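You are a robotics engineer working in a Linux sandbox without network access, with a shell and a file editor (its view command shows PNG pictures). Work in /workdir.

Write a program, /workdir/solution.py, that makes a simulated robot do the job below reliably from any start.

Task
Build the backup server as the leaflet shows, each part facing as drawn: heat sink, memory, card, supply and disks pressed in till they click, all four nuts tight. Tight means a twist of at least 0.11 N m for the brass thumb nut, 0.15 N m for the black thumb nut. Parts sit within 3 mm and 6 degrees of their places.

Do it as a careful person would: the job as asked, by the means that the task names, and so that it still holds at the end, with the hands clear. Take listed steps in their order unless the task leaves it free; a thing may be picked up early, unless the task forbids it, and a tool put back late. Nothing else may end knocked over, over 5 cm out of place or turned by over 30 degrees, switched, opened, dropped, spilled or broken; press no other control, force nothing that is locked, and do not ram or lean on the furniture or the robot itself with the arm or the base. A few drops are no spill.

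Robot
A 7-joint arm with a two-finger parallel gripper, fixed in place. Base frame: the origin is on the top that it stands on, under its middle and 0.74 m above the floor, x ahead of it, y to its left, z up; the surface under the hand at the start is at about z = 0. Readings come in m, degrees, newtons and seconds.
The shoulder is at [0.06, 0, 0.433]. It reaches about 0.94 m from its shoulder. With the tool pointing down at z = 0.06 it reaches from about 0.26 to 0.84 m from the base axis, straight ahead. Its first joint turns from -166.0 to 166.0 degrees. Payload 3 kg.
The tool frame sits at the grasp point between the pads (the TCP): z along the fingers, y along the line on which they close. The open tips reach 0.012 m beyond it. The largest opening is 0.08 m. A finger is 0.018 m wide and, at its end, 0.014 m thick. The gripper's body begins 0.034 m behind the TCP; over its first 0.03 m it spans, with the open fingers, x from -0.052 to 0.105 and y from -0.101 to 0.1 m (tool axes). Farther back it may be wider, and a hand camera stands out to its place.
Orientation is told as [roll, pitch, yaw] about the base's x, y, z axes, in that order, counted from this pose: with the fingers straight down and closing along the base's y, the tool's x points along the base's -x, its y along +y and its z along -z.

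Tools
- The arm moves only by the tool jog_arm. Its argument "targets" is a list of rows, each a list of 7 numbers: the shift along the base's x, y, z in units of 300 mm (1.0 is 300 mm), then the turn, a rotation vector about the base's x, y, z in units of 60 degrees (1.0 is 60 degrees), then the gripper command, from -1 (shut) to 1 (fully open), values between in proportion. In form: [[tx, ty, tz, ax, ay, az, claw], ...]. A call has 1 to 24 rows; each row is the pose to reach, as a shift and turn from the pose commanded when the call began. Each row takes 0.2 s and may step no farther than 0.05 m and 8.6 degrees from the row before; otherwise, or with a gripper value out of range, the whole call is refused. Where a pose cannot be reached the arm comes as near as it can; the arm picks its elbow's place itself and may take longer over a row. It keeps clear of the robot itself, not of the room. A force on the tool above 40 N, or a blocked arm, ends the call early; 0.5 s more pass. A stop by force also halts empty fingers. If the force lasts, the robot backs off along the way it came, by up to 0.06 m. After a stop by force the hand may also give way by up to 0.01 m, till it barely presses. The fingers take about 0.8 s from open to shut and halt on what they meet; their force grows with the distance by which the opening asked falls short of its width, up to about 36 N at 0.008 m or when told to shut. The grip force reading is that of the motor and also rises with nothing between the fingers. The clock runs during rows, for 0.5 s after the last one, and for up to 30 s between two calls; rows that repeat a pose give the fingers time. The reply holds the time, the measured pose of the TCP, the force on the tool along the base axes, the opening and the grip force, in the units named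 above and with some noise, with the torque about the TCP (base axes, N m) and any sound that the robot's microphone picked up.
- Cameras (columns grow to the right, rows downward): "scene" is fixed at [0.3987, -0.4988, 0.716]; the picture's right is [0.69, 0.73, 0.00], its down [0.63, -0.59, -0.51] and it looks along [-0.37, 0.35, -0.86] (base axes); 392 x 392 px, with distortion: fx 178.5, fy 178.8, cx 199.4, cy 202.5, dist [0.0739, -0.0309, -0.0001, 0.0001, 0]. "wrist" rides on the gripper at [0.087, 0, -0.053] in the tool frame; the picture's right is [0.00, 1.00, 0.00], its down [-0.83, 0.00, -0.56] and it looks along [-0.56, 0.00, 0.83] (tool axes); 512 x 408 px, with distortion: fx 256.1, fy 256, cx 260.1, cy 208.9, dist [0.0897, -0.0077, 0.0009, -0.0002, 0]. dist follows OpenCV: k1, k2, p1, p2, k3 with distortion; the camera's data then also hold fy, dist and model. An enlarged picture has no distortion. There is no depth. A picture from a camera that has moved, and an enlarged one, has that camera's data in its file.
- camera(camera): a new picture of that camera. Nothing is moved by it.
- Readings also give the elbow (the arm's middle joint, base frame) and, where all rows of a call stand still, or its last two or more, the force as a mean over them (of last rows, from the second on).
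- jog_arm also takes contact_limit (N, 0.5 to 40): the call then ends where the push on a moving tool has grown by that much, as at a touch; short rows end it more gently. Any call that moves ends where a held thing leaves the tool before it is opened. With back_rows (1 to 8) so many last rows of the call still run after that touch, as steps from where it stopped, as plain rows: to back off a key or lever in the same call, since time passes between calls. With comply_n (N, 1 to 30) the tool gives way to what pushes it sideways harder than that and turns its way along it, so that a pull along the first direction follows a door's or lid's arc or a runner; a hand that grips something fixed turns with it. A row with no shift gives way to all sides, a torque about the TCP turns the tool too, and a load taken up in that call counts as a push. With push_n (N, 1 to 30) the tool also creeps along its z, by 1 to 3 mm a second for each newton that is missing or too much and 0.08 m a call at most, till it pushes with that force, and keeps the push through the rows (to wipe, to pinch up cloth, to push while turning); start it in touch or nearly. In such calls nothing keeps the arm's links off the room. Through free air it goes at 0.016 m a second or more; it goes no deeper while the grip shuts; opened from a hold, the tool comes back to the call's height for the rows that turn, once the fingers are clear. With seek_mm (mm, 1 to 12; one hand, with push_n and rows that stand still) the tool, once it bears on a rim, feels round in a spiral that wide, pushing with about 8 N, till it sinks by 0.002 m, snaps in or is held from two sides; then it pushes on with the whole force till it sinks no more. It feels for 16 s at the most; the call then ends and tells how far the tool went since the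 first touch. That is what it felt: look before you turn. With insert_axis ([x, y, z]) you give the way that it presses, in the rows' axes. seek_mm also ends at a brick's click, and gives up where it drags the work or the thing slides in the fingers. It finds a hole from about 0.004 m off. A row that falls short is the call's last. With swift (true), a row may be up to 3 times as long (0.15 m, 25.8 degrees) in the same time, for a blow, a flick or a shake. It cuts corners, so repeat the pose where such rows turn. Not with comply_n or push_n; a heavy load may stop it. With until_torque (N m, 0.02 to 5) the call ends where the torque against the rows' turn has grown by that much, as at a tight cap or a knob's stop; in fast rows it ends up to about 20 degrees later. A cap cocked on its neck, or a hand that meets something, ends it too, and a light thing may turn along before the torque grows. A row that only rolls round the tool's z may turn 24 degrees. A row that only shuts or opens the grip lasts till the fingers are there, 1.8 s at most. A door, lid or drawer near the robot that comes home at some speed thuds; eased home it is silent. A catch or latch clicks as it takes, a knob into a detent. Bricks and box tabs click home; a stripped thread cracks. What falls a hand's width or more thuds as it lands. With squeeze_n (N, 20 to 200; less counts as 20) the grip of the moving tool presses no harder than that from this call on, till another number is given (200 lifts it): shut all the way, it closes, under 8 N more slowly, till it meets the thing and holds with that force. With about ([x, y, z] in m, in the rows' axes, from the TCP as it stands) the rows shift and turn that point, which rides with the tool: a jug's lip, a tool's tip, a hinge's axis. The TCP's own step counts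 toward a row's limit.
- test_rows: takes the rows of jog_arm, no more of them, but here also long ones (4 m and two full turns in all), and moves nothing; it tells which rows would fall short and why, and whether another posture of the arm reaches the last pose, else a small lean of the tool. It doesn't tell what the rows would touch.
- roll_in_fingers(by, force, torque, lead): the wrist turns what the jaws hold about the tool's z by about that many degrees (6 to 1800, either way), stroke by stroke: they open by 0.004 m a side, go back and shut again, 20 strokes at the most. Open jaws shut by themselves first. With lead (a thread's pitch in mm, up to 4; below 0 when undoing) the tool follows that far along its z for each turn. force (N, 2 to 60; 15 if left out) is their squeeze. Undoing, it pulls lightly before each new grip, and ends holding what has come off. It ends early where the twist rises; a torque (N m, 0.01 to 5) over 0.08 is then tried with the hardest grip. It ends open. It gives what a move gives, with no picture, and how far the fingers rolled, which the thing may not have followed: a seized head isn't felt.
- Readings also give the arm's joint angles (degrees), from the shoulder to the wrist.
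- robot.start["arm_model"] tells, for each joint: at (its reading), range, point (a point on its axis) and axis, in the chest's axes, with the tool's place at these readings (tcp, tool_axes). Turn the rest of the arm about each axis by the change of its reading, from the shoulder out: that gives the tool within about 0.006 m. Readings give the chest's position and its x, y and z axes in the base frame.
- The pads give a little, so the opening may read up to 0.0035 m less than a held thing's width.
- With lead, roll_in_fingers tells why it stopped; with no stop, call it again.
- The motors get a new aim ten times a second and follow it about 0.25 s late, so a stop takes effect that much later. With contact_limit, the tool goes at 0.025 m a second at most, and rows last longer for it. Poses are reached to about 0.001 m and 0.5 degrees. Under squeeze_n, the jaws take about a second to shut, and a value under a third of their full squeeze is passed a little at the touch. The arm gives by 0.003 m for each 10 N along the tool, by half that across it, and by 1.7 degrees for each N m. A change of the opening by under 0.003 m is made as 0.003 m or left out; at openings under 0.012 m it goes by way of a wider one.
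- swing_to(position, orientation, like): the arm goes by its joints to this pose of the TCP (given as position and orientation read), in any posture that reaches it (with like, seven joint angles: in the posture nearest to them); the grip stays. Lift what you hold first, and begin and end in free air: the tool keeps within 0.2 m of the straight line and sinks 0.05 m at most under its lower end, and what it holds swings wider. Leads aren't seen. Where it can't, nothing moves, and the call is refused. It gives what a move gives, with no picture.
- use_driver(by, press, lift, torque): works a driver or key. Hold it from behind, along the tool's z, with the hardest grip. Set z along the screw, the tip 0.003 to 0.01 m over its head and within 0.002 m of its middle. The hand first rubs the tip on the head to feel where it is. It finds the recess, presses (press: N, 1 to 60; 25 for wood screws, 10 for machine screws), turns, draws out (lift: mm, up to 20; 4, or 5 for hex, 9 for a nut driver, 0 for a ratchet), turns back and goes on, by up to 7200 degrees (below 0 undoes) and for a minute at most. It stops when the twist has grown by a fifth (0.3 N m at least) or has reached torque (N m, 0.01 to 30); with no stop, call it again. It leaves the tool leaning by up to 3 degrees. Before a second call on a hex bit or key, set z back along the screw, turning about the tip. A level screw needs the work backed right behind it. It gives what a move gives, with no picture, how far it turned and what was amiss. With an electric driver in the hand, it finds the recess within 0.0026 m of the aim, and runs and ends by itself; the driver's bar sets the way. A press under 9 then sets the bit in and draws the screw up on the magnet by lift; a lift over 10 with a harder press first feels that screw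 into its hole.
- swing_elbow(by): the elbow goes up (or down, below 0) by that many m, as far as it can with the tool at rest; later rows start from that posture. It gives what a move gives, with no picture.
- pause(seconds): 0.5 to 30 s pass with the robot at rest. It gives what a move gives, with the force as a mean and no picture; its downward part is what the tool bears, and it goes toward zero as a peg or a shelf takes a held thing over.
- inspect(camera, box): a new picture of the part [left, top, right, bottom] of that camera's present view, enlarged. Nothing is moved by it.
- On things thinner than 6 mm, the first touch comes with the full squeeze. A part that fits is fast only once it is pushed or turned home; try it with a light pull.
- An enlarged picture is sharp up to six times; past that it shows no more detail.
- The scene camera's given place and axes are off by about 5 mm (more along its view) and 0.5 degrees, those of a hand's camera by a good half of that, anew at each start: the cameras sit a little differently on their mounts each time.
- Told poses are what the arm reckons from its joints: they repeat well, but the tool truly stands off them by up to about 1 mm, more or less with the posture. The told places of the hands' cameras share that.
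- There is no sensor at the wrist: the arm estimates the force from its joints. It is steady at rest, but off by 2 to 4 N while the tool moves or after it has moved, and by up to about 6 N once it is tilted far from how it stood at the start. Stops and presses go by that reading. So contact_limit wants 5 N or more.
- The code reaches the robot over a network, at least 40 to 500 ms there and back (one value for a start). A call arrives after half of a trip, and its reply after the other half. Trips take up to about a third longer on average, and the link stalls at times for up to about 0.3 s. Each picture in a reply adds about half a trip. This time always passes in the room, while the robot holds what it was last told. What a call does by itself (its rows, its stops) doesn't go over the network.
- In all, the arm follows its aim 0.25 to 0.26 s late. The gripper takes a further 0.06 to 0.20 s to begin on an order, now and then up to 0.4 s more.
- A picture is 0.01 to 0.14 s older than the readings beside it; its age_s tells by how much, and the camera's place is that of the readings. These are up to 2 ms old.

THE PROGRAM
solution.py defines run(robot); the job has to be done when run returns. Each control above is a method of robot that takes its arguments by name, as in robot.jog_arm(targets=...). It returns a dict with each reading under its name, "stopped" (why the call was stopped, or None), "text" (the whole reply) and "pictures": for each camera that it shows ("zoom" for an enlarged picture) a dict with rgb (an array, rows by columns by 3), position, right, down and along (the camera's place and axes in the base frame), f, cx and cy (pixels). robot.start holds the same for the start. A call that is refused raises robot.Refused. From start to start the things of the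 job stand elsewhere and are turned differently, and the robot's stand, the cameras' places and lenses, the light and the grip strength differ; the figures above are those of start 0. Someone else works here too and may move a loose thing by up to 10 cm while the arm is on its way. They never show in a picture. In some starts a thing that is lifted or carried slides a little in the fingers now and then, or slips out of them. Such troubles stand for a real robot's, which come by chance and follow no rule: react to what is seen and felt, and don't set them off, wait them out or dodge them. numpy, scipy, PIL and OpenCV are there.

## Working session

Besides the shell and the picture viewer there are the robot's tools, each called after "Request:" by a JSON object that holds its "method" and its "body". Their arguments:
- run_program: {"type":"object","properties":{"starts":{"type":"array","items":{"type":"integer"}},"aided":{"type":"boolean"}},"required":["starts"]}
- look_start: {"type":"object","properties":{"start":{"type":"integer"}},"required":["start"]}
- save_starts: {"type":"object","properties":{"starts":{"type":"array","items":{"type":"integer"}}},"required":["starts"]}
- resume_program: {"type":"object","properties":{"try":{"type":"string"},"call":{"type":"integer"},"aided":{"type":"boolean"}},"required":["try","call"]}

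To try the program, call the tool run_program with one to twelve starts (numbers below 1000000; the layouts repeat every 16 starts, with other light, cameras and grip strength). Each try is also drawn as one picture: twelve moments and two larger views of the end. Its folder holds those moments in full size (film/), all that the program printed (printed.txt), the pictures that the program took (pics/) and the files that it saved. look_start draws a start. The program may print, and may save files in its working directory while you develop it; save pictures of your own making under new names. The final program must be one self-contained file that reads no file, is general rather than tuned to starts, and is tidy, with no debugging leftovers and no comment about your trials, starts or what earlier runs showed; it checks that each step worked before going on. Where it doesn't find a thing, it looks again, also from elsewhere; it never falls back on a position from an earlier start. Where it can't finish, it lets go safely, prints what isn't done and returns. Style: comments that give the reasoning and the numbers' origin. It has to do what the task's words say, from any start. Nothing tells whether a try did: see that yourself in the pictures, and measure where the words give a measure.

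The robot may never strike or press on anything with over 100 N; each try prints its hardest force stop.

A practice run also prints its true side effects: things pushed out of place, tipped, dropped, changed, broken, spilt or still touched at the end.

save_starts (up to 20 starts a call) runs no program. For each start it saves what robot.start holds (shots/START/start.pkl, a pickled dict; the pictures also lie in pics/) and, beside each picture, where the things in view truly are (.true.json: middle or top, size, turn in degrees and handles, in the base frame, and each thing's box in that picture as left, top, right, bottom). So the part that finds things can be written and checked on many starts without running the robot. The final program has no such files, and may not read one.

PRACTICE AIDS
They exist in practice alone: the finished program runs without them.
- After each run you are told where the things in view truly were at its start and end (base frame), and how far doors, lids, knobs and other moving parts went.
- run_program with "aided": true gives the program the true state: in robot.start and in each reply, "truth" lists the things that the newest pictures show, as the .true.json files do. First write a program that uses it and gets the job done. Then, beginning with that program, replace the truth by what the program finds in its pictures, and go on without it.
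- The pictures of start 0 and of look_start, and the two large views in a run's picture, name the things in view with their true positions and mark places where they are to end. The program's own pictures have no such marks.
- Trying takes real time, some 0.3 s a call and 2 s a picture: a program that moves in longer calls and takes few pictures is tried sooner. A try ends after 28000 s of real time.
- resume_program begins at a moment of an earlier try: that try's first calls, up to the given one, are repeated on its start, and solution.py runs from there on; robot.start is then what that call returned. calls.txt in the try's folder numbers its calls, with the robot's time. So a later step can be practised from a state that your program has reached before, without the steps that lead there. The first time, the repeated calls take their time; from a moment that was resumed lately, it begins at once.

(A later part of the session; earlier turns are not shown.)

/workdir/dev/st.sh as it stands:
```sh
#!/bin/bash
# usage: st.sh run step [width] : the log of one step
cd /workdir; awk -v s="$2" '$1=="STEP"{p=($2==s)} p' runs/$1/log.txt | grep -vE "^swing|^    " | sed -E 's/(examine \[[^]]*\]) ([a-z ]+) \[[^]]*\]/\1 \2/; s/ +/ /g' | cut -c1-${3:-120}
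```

```bash
cd /workdir; export OPENBLAS_NUM_THREADS=1; F='s/(examine \[[^]]*\]) ([a-z ]+) \[[^]]*\]/\1 \2/; s/ +/ /g'; grep -a -B9 -A22 "TROUBLE 1734" runs/039_start23/log.txt | grep -v -E "^    |^swing"| sed -E "$F" | cut -c1-120; awk '$1>=1729 && $1<=1748' runs/039_start23/trace.txt | cut -c1-150; dev/st.sh 039_start23 17 120 | grep -v -E "check|edges" | head -40
```

```text
 examine ['v301'] blue disk [ 295.24 -329.96 7.57] -90 0.00
pick blue disk off plan [-0.02 0.06 -0.38] [-0.03 0.03 0.24]
 gripped 69.90 [0.74 0.12 0.23]
 load v302 0.75 [ 0.13 -0.92 0.19] [-0.91 -0.14 0.41]
 depth -0.28 0.47
 base v303 0.64 0.64 [-0.07 0.06 -0.37] [-0.06 0.01 -0.03]
TROUBLE 1734 the arm stopped on its way: stopped in row 3: the force on the tool passed its limit at 45 N (the readings 
 load v304 0.78 [-0.62 -1.18 1.75] [-0.52 0.45 0.31]
 depth 0.21 0.47
 base v305 0.67 0.67 [ 0.09 -0.02 -0. ] [ 0.05 -0.03 -0.02]
TROUBLE 1747 the arm stopped on its way: stopped in row 2: the force on the tool passed its limit at 46 N (the readings 
 load v306 0.54 [-3.88 -0. 1.89] [0.59 2.49 0.19]
 slid 0.79 [-3.52 -0.96 8.67] [-0.57 2.29 0.73]
 slid 0.80 [-3.56 -0.92 8.66] [-0.54 2.31 0.69]
 depth -0.07 0.45
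 lowered [-0.25 -0.02 -0.21] [3.3 0.1 1.4]
choose blue disk 5.59 cost 0.20 width 69.70 lean 0 yaw -1 11
 examine ['v307'] blue disk [ 295.27 -225.14 7.82] -91 0.00
pick blue disk off plan [ 0.09 -0.08 0.01] [-0.02 -0.19 -0.82]
 gripped 69.90 [ 0.07 0.38 -0.02]
 load v308 0.66 [-0.17 0.77 0.11] [ 0.31 -0.12 -0.25]
 depth 0.16 0.47
1729 test_rows every row is in reach
1730 jog_arm 3 {} t 2524.3 [264.4 -86.1 199.2] [-0.3, 0.1, 179.2] F [1.0, 0.1, -2.9] T [0.22, 0.25, 0.19] w 0.0699 33.8 q [-84   9  68 158 156 -20   8
1731 jog_arm 8 {'contact_limit': 7} t 2526.5 [264.5 -85.5 170.1] [-0.5, 0.0, 179.2] F [-0.1, 0.9, 0.9] T [0.14, 0.13, 0.17] w 0.0699 34.1 q [-63  13  
1732 v302
1733 v303
1734 jog_arm 3 {} t 2528.5 [264.7 -87.4 167.8] [-0.5, 0.2, 178.8] F [1.4, 0.1, -0.9] T [0.1, 0.33, 0.21] w 0.0699 33.9 q [-62  13  51 160 140 -15  28]
1735 test_rows every row is in reach
1736 jog_arm 6 {} t 2530.5 [283.  -95.3 207.3] [-0.4, 0.2, 178.8] F [0.1, 1.9, -2.1] T [-0.11, 0.12, 0.05] w 0.0699 33.7 q [-86  12  71 155 152 -24  1
1737 test_rows every row is in reach
1738 jog_arm 11 {} t 2533.6 [282.4 -93.3 198.6] [-0.4, 0.8, 178.8] F [2.1, 0.7, -2.3] T [0.18, 0.29, 0.16] w 0.0699 34.5 q [-83  12  69 156 148 -22  1
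1739 test_rows every row is in reach
1740 jog_arm 3 {} t 2534.8 [264.6 -86.1 198.6] [-0.4, 0.8, 178.7] F [1.5, -0.8, -2.4] T [0.23, 0.08, 0.05] w 0.0699 33.5 q [-89  10  75 159 153 -20  1
1741 jog_arm 8 {'contact_limit': 7} t 2537.0 [264.8 -85.8 169.2] [-0.4, 0.8, 178.8] F [1.6, -1.1, -1.7] T [0.25, 0.27, 0.3] w 0.0699 33.7 q [-65  13  
1742 v304
1743 v305
1744 jog_arm 3 {} t 2538.9 [265.3 -86.2 163.6] [0.0, 0.5, 178.9] F [-1.1, -4.8, 31.0] T [0.35, 0.26, 0.31] w 0.0702 33.5 q [-59  13  50 162 134 -14  3
1745 jog_arm 2 {} t 2539.9 [264.7 -87.5 160.1] [0.6, 0.6, 178.7] F [-0.7, -6.6, 22.6] T [0.14, 0.16, 0.15] w 0.0705 34.3 q [-53  12  46 162 131 -13  4
1746 jog_arm 2 {} t 2540.9 [265.3 -86.5 160.1] [0.8, 0.5, 178.8] F [0.0, -7.3, 23.1] T [0.13, 0.22, 0.22] w 0.0705 34.5 q [-52  12  45 162 130 -13  42
1747 jog_arm 2 {} t 2541.9 [265.3 -85.2 159.8] [0.0, 0.9, 178.8] F [1.7, -1.5, 3.6] T [0.23, 0.21, 0.15] w 0.0705 33.5 q [-55  13  47 162 132 -12  40]
1748 test_rows every row is in reach
STEP 17 clamp bar False 25
choose clamp bar 4.10 cost 0.45 width 16.00 lean 0 yaw 179 148
 examine ['v362'] clamp bar [ 316.57 -428.04 0.02] 90 0.00
 examine ['v363'] clamp bar [ 303.4 -427.63 0.04] 90 0.00
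 examine ['v364'] clamp bar [ 324.72 -427.62 0. ] 90 0.00
TROUBLE 2274 the clamp bar is no longer where it was
 hunch v365 clamp bar 0.92 [ 213. -382. 13.] -90 1
 examine ['v373', 'v374'] clamp bar [ 213.25 -381.55 16.68] 90 179.30
 closer v373 2 0.84 0.84 [ 213. -381. 12.] 90 179
 examine ['v373', 'v374'] clamp bar [ 213.25 -381.51 7.69] -90 0.00
 closer v373 2 0.85 0.85 [ 213. -382. 12.] -90 0
 examine ['v373', 'v374'] clamp bar [ 213.26 -381.51 7.7 ] -90 0.00
 closer v373 2 0.85 0.85 [ 213. -382. 12.] -90 0
choose clamp bar 0.03 cost 5.21 width 28.87 lean -20 yaw -30 157
 examine ['v373', 'v374', 'v375'] clamp bar [ 213.24 -381.38 8.71] -90 0.90
pick clamp bar off plan [-0.07 -0.24 0.86] [ 0.86 -0.14 0.06]
 gripped 0.00 [-0.92 -1.31 3.01]
TROUBLE 2309 the fingers did not close on the clamp bar
choose clamp bar -0.04 cost 4.98 width 28.87 lean 20 yaw 150 161
 examine ['v373', 'v374', 'v376'] clamp bar [ 213.3 -381.34 7.34] -90 1.10
 examine ['v376'] clamp bar [ 212.52 -380.74 7.92] -92 0.00
pick clamp bar off plan [-0.69 3.36 -0.63] [-0.87 0.17 -2.66]
 gripped 0.00 [-0.21 -0.96 4.43]
TROUBLE 2324 the fingers did not close on the clamp bar
choose clamp bar -0.51 cost 4.38 width 28.87 lean 12 yaw 148 156
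 examine ['v373', 'v374', 'v377'] clamp bar [ 213.24 -381.47 7.83] -90 0.00
 examine ['v377'] clamp bar [ 212.47 -383.1 7.9 ] -101 0.00
pick clamp bar off plan [ 0.56 5.22 -0.02] [ 0. 0. -8.44]
choose clamp bar 0.27 cost 3.95 width 28.87 lean 0 yaw 133 212
 examine ['v373', 'v374', 'v378'] clamp bar [ 227.65 -381.31 7.13] -90 1.00
 examine ['v378'] clamp bar [ 212.12 -383.15 7.86] -101 0.00
pick clamp bar off plan [-0.35 -0.04 -0.03] [-0. 0. -0.01]
 gripped 15.30 [ 0.33 -0.28 -0.56]
 rough v379 [0.05, 0.07, 0.94] [27.83 -7.72 0.5 ] [ 0.59 -0.15 -30.85]
 load v380 0.96 [-0.51 -0.1 0.49] [ 0.16 -0.21 0.46]
 depth 0.04 0.32
 lowered [0.49 0.87 0.38] [ 1.8 -0.1 -0.9]
choose clamp bar 4.07 cost 0.45 width 16.00 lean 0 yaw 179 146
 examine ['v381'] clamp bar [316.86 385.28 8.4 ] -107 0.00
pick clamp bar off plan [ 0.45 -0.3 -0.08] [0.12 0.25 0.06]
```

```bash
cd /workdir; export OPENBLAS_NUM_THREADS=1; cat dev/t_rough.py dev/sub.py; grep -a -A14 "TROUBLE 1004" runs/039_start30/log.txt | grep -v -E "^    |^swing|check|edges" | cut -c1-150; grep -a -B14 "TROUBLE 1056" runs/039_start30/log.txt | grep -E "closer|hunch|choose"| cut -c1-150 | head; sed -n 255,288p src/30_vision.py; cat src/10_geometry.py | sed -n 60,149p
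```

```text
exec(open('/workdir/dev/lib.py').read())
# plans the way from a fallen pose to the seat offline, stopover by stopover
FakeArm.can_reach=lambda *a:True
_LOG=LOG; LOG=lambda *a:None
def plan(s,b,step,t,say=print):
    goals=alike(t.kind,b.seat(step)); visited=[]; out=[]
    def tell(c,name): g=c[0]; out.append('%s(c%.1f w%.0f z%.0f)'%(name,g.cost,g.width/MM,Thing(t.kind,c[1]).lowest/MM))
    for _ in range(5):
        c=b.choose(t,goals,step.entry,False)
        if c: tell(c,'SEAT'); return True,out
        visited.append(Thing(t.kind,t.pose))
        for poses,depth in b.stopovers(t):
            poses=[p for p in poses if not any(norm(p@t.kind.shape.middle-x.middle)<0.01 and norm(turn_between(p.R,x.pose.R))<55 for x in visited)]
            c=poses and b.choose(t,poses,depth,True)
            if c: tell(c,'holder' if depth else t.kind.rest_at(c[1])); t.pose=c[1]; break
        else: break
    return False,out+['STUCK',len(b.rough[1])]
def stage(run,i):
    s=load_state(run,'s'); steps=leaflet_steps(); b=Builder(s); b.bench=next(t.pose for t in s.things if t.kind is BOARD)
    c=s.chassis.pose; s.fixtures=s.fixtures or [Thing(fixture(256,300,(0,8)),c@at(-325,-20,0)),Thing(fixture(256,320,(0,8)),c@at(310,-22,0))]+[Thing(HOLDERS[t.kind],t.pose) for t in s.things if t.kind in HOLDERS and t.pose.t[2]>0.005]
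    for st in steps[:i]: t=s.loose(st.kind)[0]; t.pose=b.seat(st); t.fitted=True
    return s,b,steps[i],s.loose(steps[i].kind)[0]
def drop(s,t,xy,rest,yaw):
    p=Thing(t.kind,Pose(R=rot(2,yaw)@RESTS[rest])); p.pose=p.pose.shifted(np.r_[xy,0.2]-[*p.middle[:2],p.lowest]); o=s.obstacles(t)
    while True:
        g=p.gap_to(o)
        if g<0.0002: break
        p.pose=p.pose.shifted(-g*Z)
    t.pose=p.pose
if __name__=='__main__':
    rnd=np.random.default_rng(int(sys.argv[2]))
    for i,rests in ((5,['on +y']),(7,['on +x']),(8,['on +y','upside down']),(9,['on +x']),(11,['on +y','on -y']),(15,['on +y']),(17,['on +x','upside down']),(1,['on +x']),(18,['on +x'])):
        for rest in rests:
            s,b,step,t=stage(sys.argv[1],i); home=t.middle[:2]
            for _ in range(50):
                drop(s,t,home+rnd.normal(0,0.05,2),rest,rnd.uniform(0,360))
                if t.lowest<0.01 and t.hull.gaps(np.zeros((1,3)),np.eye(3)[None],Boxes.of([(-300,145,-130,215,0,101)]))[0]>0: break
            m=(t.middle/MM).round(); t0=time.time(); print(t.kind.name,rest,m,*plan(s,b,step,t),round(time.time()-t0),flush=True)
def sub(p,*pairs):
    p='/workdir/'+p; s=open(p).read()
    for a,b in pairs:
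        assert s.count(a)==1,(p,a,s.count(a))
        s=s.replace(a,b)
    open(p,'w').write(s)
def between(p,a,b,new):
    p='/workdir/'+p; s=open(p).read(); assert s.count(a)==1,(a,s.count(a))
    i=s.index(a); j=s.index(b,i) if b else len(s)
    open(p,'w').write(s[:i]+new+s[j:])
TROUBLE 1004 the fan had to be moved to get a grip on it
 hunch v161 fan 0.80 [ 308. -157.   18.] 91 116
 hunch v161 fan 0.80 [ 308. -157.   18.] 91 116
  closer v169 2 0.83 0.83 [ 308. -157.   18.] 90 65
  closer v169 2 0.83 0.83 [ 308. -157.   18.] -90 65
  closer v169 2 0.80 0.80 [ 308. -157.   17.] 90 64
        right = np.minimum.accumulate(np.where(peak, column, 999)[:, ::-1], 1)[:, ::-1]
        nearest = np.clip(np.where(column - left <= right - column, left, right), 0, column[-1])
        return (np.take_along_axis(np.where(peak, exact, 999), nearest, 1),
                np.take_along_axis(self.strength(slope) * peak, nearest, 1))


def edges_in_space(views):
    """The ends of straight edges, wherever pictures from two places may show the same one. The longest come first."""
    found, lengths = [np.zeros((0, 2, 3))], [np.zeros(0)]
    for (eye, rays), (other_eye, other_rays) in itertools.combinations([(v.camera.t, v.segments()) for v in views], 2):
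        if norm(other_eye - eye) > 0.03:
            # Each segment spans a plane with its camera. Two planes meet in a line, on which the rays mark the ends.
            planes, others = unit(np.cross(rays[:, 0], rays[:, 1]))[:, None], unit(np.cross(other_rays[:, 0], other_rays[:, 1]))[None]
            ends = np.concatenate([start + r * ((n @ (stop - start))[..., None] / (r * n[:, :, None]).sum(3))[..., None]
                                   for start, stop, r, n in ((eye, other_eye, rays[:, None], others),
                                                             (other_eye, eye, other_rays[None], planes))], 2)
            marks = ((ends - ends[:, :, :1]) * unit(ends[:, :, 1:2] - ends[:, :, :1])).sum(3)
            shared = marks[..., 1::2].min(2) - marks[..., ::2].max(2)
            good = ((shared > np.maximum(0.4 * np.ptp(marks, axis=2), 0.01)) & (norm(np.cross(planes, others)) > 0.07)
                    & (abs(ends[..., 2] - 0.07) < 0.075).all(2))
            found.append(np.take_along_axis(ends[good], np.argsort(marks[good])[:, [0, 3], None], 1))
            lengths.append(shared[good])
    return np.concatenate(found)[np.argsort(-np.concatenate(lengths))]


def boxes_on(edges, half):
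    """Middles and axes for all ways in which a box can have an edge on one of these, with a corner at either end."""
    edges = np.concatenate([edges, edges[:, ::-1]])
    way = edges[:, 1] - edges[:, 0]
    level = unit(np.cross(Z, way) + 1e-9)
    frames = np.stack([unit(way), level, np.cross(unit(way), level)], 2)[:, None] @ rot(0, np.arange(0, 360, 8))
    middles, turns = [], []
    for corner, axis in itertools.product(Shape.CORNERS, range(3)):
        own = -corner[axis] * np.eye(3)[[axis, axis - 2, axis - 1]] * [[1], [1], [-corner[axis]]]


class Pose:
    """A rigid placement; `@` chains poses or places points."""

    def __init__(self, t=(0, 0, 0), R=np.eye(3)):
        self.t, self.R = np.array(t, float), np.array(R, float)

    def __matmul__(self, other):
        if isinstance(other, Pose):
            return Pose(self.t + self.R @ other.t, self.R @ other.R)
        return np.asarray(other) @ self.R.T + self.t

    @property
    def inv(self):
        return Pose(-self.R.T @ self.t, self.R.T)

    @property
    def yaw(self):
        return math.degrees(math.atan2(self.R[1, 0], self.R[0, 0]))

    @property
    def tilt(self):
        return math.degrees(math.acos(np.clip(self.R[2, 2], -1, 1)))

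    def squared(self):
        """The same pose rid of rounding errors, which otherwise grow with each correction."""
        return Pose(self.t, Rotation.from_matrix(self.R).as_matrix())

    def shifted(self, by):
        return Pose(self.t + by, self.R)

    def towards(self, other, share):
        return Pose(self.t + share * (other.t - self.t), turn_by(share * turn_between(self.R, other.R)) @ self.R)


def at(x, y, z, yaw=0):
    """A pose given in millimetres."""
    return Pose(np.array([x, y, z]) * MM, rot(2, yaw))


class Boxes:
    """Oriented boxes: centres, axes (as columns) and half sizes."""

    def __init__(self, centres, axes, halves):
        self.centres, self.axes, self.halves = centres, axes, halves

    @staticmethod
    def of(spans):
        """From rows of (x0, x1, y0, y1, z0, z1) in millimetres."""
        spans = np.array(spans, float).reshape(-1, 3, 2) * MM
        return Boxes(spans.mean(2), np.tile(np.eye(3), (len(spans), 1, 1)), abs(spans[..., 1] - spans[..., 0]) / 2)

    @staticmethod
    def join(sets):
        sets = list(sets) + [Boxes.of([])]
        return Boxes(*(np.concatenate([getattr(s, name) for s in sets]) for name in ("centres", "axes", "halves")))

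    def placed(self, pose):
        return Boxes(pose @ self.centres, pose.R @ self.axes, self.halves)

    def lattice(self, spacing):
        """Points throughout the boxes."""
        return np.concatenate([
            centre + np.array(list(itertools.product(*(np.linspace(-h, h, 2 + int(2 * h / spacing)) for h in half)))) @ axes.T
            for centre, axes, half in zip(self.centres, self.axes, self.halves)])

    def distances(self, points):
        local = np.einsum("kji,nkj->nki", self.axes, points[:, None] - self.centres)
        return norm(np.maximum(abs(local) - self.halves, 0)).min(1)

    def gaps(self, origins, turns, others, far=0.04):
        """For each placement of these boxes, a lower bound (at most `far`) on their distance to the others."""
        centres = origins[:, None] + np.einsum("nij,mj->nmi", turns, self.centres)
        local = np.einsum("kji,nmkj->nmki", others.axes, centres[:, :, None] - others.centres, optimize=True)
        rough = norm(np.maximum(abs(local) - others.halves, 0)) - norm(self.halves)[:, None]
        n, m, k = np.nonzero(rough < far)
        # Separating-axis test in the frame of the other box: six face normals and nine edge pairs.
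        mine = others.axes[k].transpose(0, 2, 1) @ turns[n] @ self.axes[m]
        edges = mine.transpose(0, 2, 1)
        crossed = np.cross(np.eye(3)[None, :, None], edges[:, None]).reshape(-1, 9, 3)
        crossed = np.where(norm(crossed)[..., None] > 1e-3, unit(crossed), X)
        normals = np.concatenate([np.broadcast_to(np.eye(3), edges.shape), edges, crossed], 1)
        apart = (abs(normals @ local[n, m, k][..., None]) - abs(normals) @ others.halves[k][..., None]
                 - abs(normals @ mine) @ self.halves[m][..., None])
        result = np.full(len(origins), far)
        np.minimum.at(result, n, apart[..., 0].max(1))
        return result
```

```bash
cd /workdir; for r in "20 1360" "23 2594"; do set -- $r; grep -a -B48 -A36 "TROUBLE $2" runs/039_start$1/log.txt | grep -v -E "settle|^swing" | sed -E 's/^    0 (-?[0-9]+) (-?[0-9.]+) .*\] [0-9.]+ (None|.*torque.*|.*)$/\1:\2:\3/; s/:None$//; s/:stopped.*torque.*/T/' | cut -c1-70 | awk '{printf "%s | ", $0} END {print "\n"}'; done
```

```text
  load v180 0.73 [ 1.16 -0.09 -1.31] [-0.25 -0.02  0.11] |   depth 0.04 0.31 |   base v181 0.67 0.67 [ 0.04 -0.4   0.29] [ 0.11 -0.05 -0.05] |   lowered [-0.19 -0.39 22.29] [-0.1  1.3  1.9] |   felt [0.89 0.23 0.2 ] [-0.6   1.17  4.9 ] .0001, -0.0221] chest posi |   seated v182 0.90 [0.23 1.36 0.22] [ 0.01 -0.23 -0.28] | == checkpoint 17 1260 cpu 291.67 t 1912.70 MB 435 | STEP 18 black thumb nut False 28 | choose black thumb nut 3.72 cost 1.00 width 22.50 lean -12 yaw 149 453 |   examine ['v183'] black thumb nut [0.83, 0.84, 0.83, 0.23, 0.83, 0.24 | pick black thumb nut off plan [-0.19 -1.06  0.2 ] [ 0.02  0.01 -0.  ] |   gripped 21.80 [0.13 0.26 0.24] |   load v184 0.87 [-0.28  0.29  0.58] [ 0.11 -0.08  0.09] |   depth 0.29 1.63 |   base v185 0.78 0.78 [-0.58 -0.18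  0.56] [ 0.02 -0.06 -0.02] |   lowered [-0.   -0.01  5.78] [0.  0.  1.7] |   seated v186 0.62 [-0.02 -0.12 -0.82] [ 0.01 -0.06 -0.15] | turning 3.55 cost 1.47 lean 40 yaw -31 room 52 |   base v187 0.65 0.65 [-0.1  -0.06  0.03] [-0.02  0.14  0.09] |   nut v188 0.66 [0.09 0.43 5.13] | 105:0.48 | 104:0.30 | 74:0.48T | 104:0.59 | 104:0.40 | 104:0.53 | 104:0.49 | 104:0.41 | 56:0.53T | 51:0.55T | 86:0.40T | 87:0.66T | 104:0.46 | 48:0.50T | 96:0.41T |   base v189 0.65 0.65 [-0.22  0.72 -0.15] [ 0.02  0.01 -0.1 ] |   nut v190 0.66 [0.08 0.41 1.54] | TROUBLE 1360 the black thumb nut is not down on its seat yet | turning 3.42 cost 2.21 lean 44 yaw -16 room 44 |   base v191 0.65 0.65 [-0.06 -0.05 -0.24] [-0.06 -0.01  0.09] |   nut v192 0.67 [-0.01  0.34  1.87] | 44:0.44T | 88:0.31 | 88:0.38 | 88:0.47 | 88:0.38 | 68:0.52T | 88:0.42 | 88:0.54T | 88:0.54 | 88:0.42 | 14:0.30T | 18:0.11T | 28:0.23T | 29:0.38T | 3:0.60T |   base v193 0.67 0.67 [-0.39  0.65 -0.  ] [-0.    0.07 -0.1 ] |   nut v194 0.65 [-0.05  0.32 -0.33] | == checkpoint 18 1443 cpu 395.23 t 2305.10 MB 435 | STEP 19 black thumb nut False 16 | choose black thumb nut 5.60 cost 0.00 width 22.50 lean 0 yaw -31 93 |   examine ['v195'] black thumb nut [0.83, 0.84, 0.31, 0.8, 0.32, 0.81] | pick black thumb nut off plan [-0.05 -0.31  0.68] [ 0.01 -0.01  0.  ] |   gripped 21.10 [-0.07 -0.08  0.18] |   load v196 0.82 [0.25 0.64 0.07] [-0.37  0.09  0.06] |   depth -0.13 1.64 |   base v197 0.77 0.77 [ 0.95 -0.12  0.51] [-0.05 -0.04 -0.14] |   lowered [-0.11  0.06  6.27] [-0.4  0.8  1.1] |   seated v198 0.77 [-0.19  0.01  0.03] [ 0.3  -0.36 -0.06] | turning 4.54 cost 0.87 lean 4 yaw -16 room 60 | 

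pick clamp bar off plan [ 0.45 -0.3  -0.08] [0.12 0.25 0.06] |   gripped 14.70 [-0.17  0.12 -0.4 ] |   load v382 0.88 [ 0.18  0.13 -0.3 ] [-0.18 -0.06  0.11] |   depth -0.06 0.32 |   base v383 0.67 0.67 [ 0.19 -0.14 -0.27] [ 0.02 -0.06 -0.03] |   lowered [-0.32  0.42  0.41] [ 1.8 -0.9 -1.5] |   seated v384 0.89 [-0.25 -0.34  0.31] [-0.01  0.16  0.07] | == checkpoint 17 2402 cpu 734.85 t 3433.90 MB 565 | STEP 18 black thumb nut False 22 | choose black thumb nut 3.99 cost 1.07 width 22.50 lean -16 yaw 149 396 |   examine ['v385'] black thumb nut [0.84, 0.84, 0.3, 0.84, 0.31, 0.84] | pick black thumb nut off plan [-0.95  2.02 -0.05] [ 0.02  0.02 -0.  ] |   gripped 21.90 [ 0.4  -0.42  0.07] |   load v386 0.88 [-0.16 -0.21  0.06] [ 0.06 -0.   -0.04] |   depth 0.02 1.71 |   base v387 0.68 0.68 [-0.38  0.24  0.32] [-0.04  0.07  0.08] |   lowered [-0.15 -0.06  5.84] [ 2.9 -0.6 -1.2] |   seated v388 0.78 [-0.   -0.04 -0.53] [ 0.2  -0.03 -0.36] | turning 3.55 cost 1.07 lean -16 yaw 149 room 42 | TROUBLE 2531 found no clear way to [ 0.201 -0.069  0.194] | turning 3.47 cost 2.21 lean 44 yaw -31 room 56 |   base v389 0.64 0.64 [-0.53  0.12  0.65] [ 0.11 -0.19  0.01] |   nut v390 0.67 [-0.03  0.52  5.72] | 65:0.41T | 112:0.66 | 74:0.54T | 58:0.36T | 112:0.52 | 61:0.44T | 70:0.47T | 98:0.57T |   base v391 0.64 0.64 [-0.03  0.08 -0.05] [ 0.02 -0.05 -0.02] |   nut v392 0.67 [0.12 0.53 3.84] | TROUBLE 2594 the black thumb nut is not down on its seat yet | turning 3.64 cost 2.21 lean 44 yaw -31 room 56 |   base v393 0.63 0.63 [-0.06 -0.09 -0.06] [ 0.03 -0.04  0.01] |   nut v394 0.69 [0.04 0.56 3.86] | 112:0.48 | 101:0.54T | 113:0.55 | 112:0.35 | 112:0.59T | 95:0.62T | 65:0.56T | 70:0.41T | 112:0.34 | 78:0.38T | 112:0.37 | 112:0.59T |   base v395 0.63 0.63 [-0.2  -0.07 -0.06] [-0.03  0.02 -0.04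] |   nut v396 0.68 [-0.06  0.59  0.53] | == checkpoint 18 2668 cpu 869.84 t 3863.30 MB 565 | STEP 19 black thumb nut False 32 | choose black thumb nut 5.48 cost 0.00 width 22.50 lean 0 yaw -1 125 |   examine ['v397'] black thumb nut [0.12, 0.12, 0.05, 0.05, 0.19, 0.12 |   examine ['v398'] black thumb nut [0.08, 0.08, 0.06, 0.08, 0.08, 0.07 |   examine ['v399'] black thumb nut [0.09, 0.08, 0.08, 0.07, 0.07, 0.07 | TROUBLE 2709 the black thumb nut is no longer where it was |    edges 45 16932 |  hunch v400 black thumb nut 0.87 [ 156. -342.   17.] 0 1 |   examine ['v408', 'v409'] black thumb nut [0.62, 0.63, 0.29, 0.62, 0. |   closer v408 2 0.80 0.80 [ 156. -342.   17.] 0 0 |   examine ['v408', 'v409'] black thumb nut [0.63, 0.62, 0.29, 0.62, 0. |   closer v408 2 0.80 0.80 [ 156. -342.   17.] 21 0 |   examine ['v408', 'v409'] black thumb nut [0.62, 0.62, 0.29, 0.62, 0. | 
```

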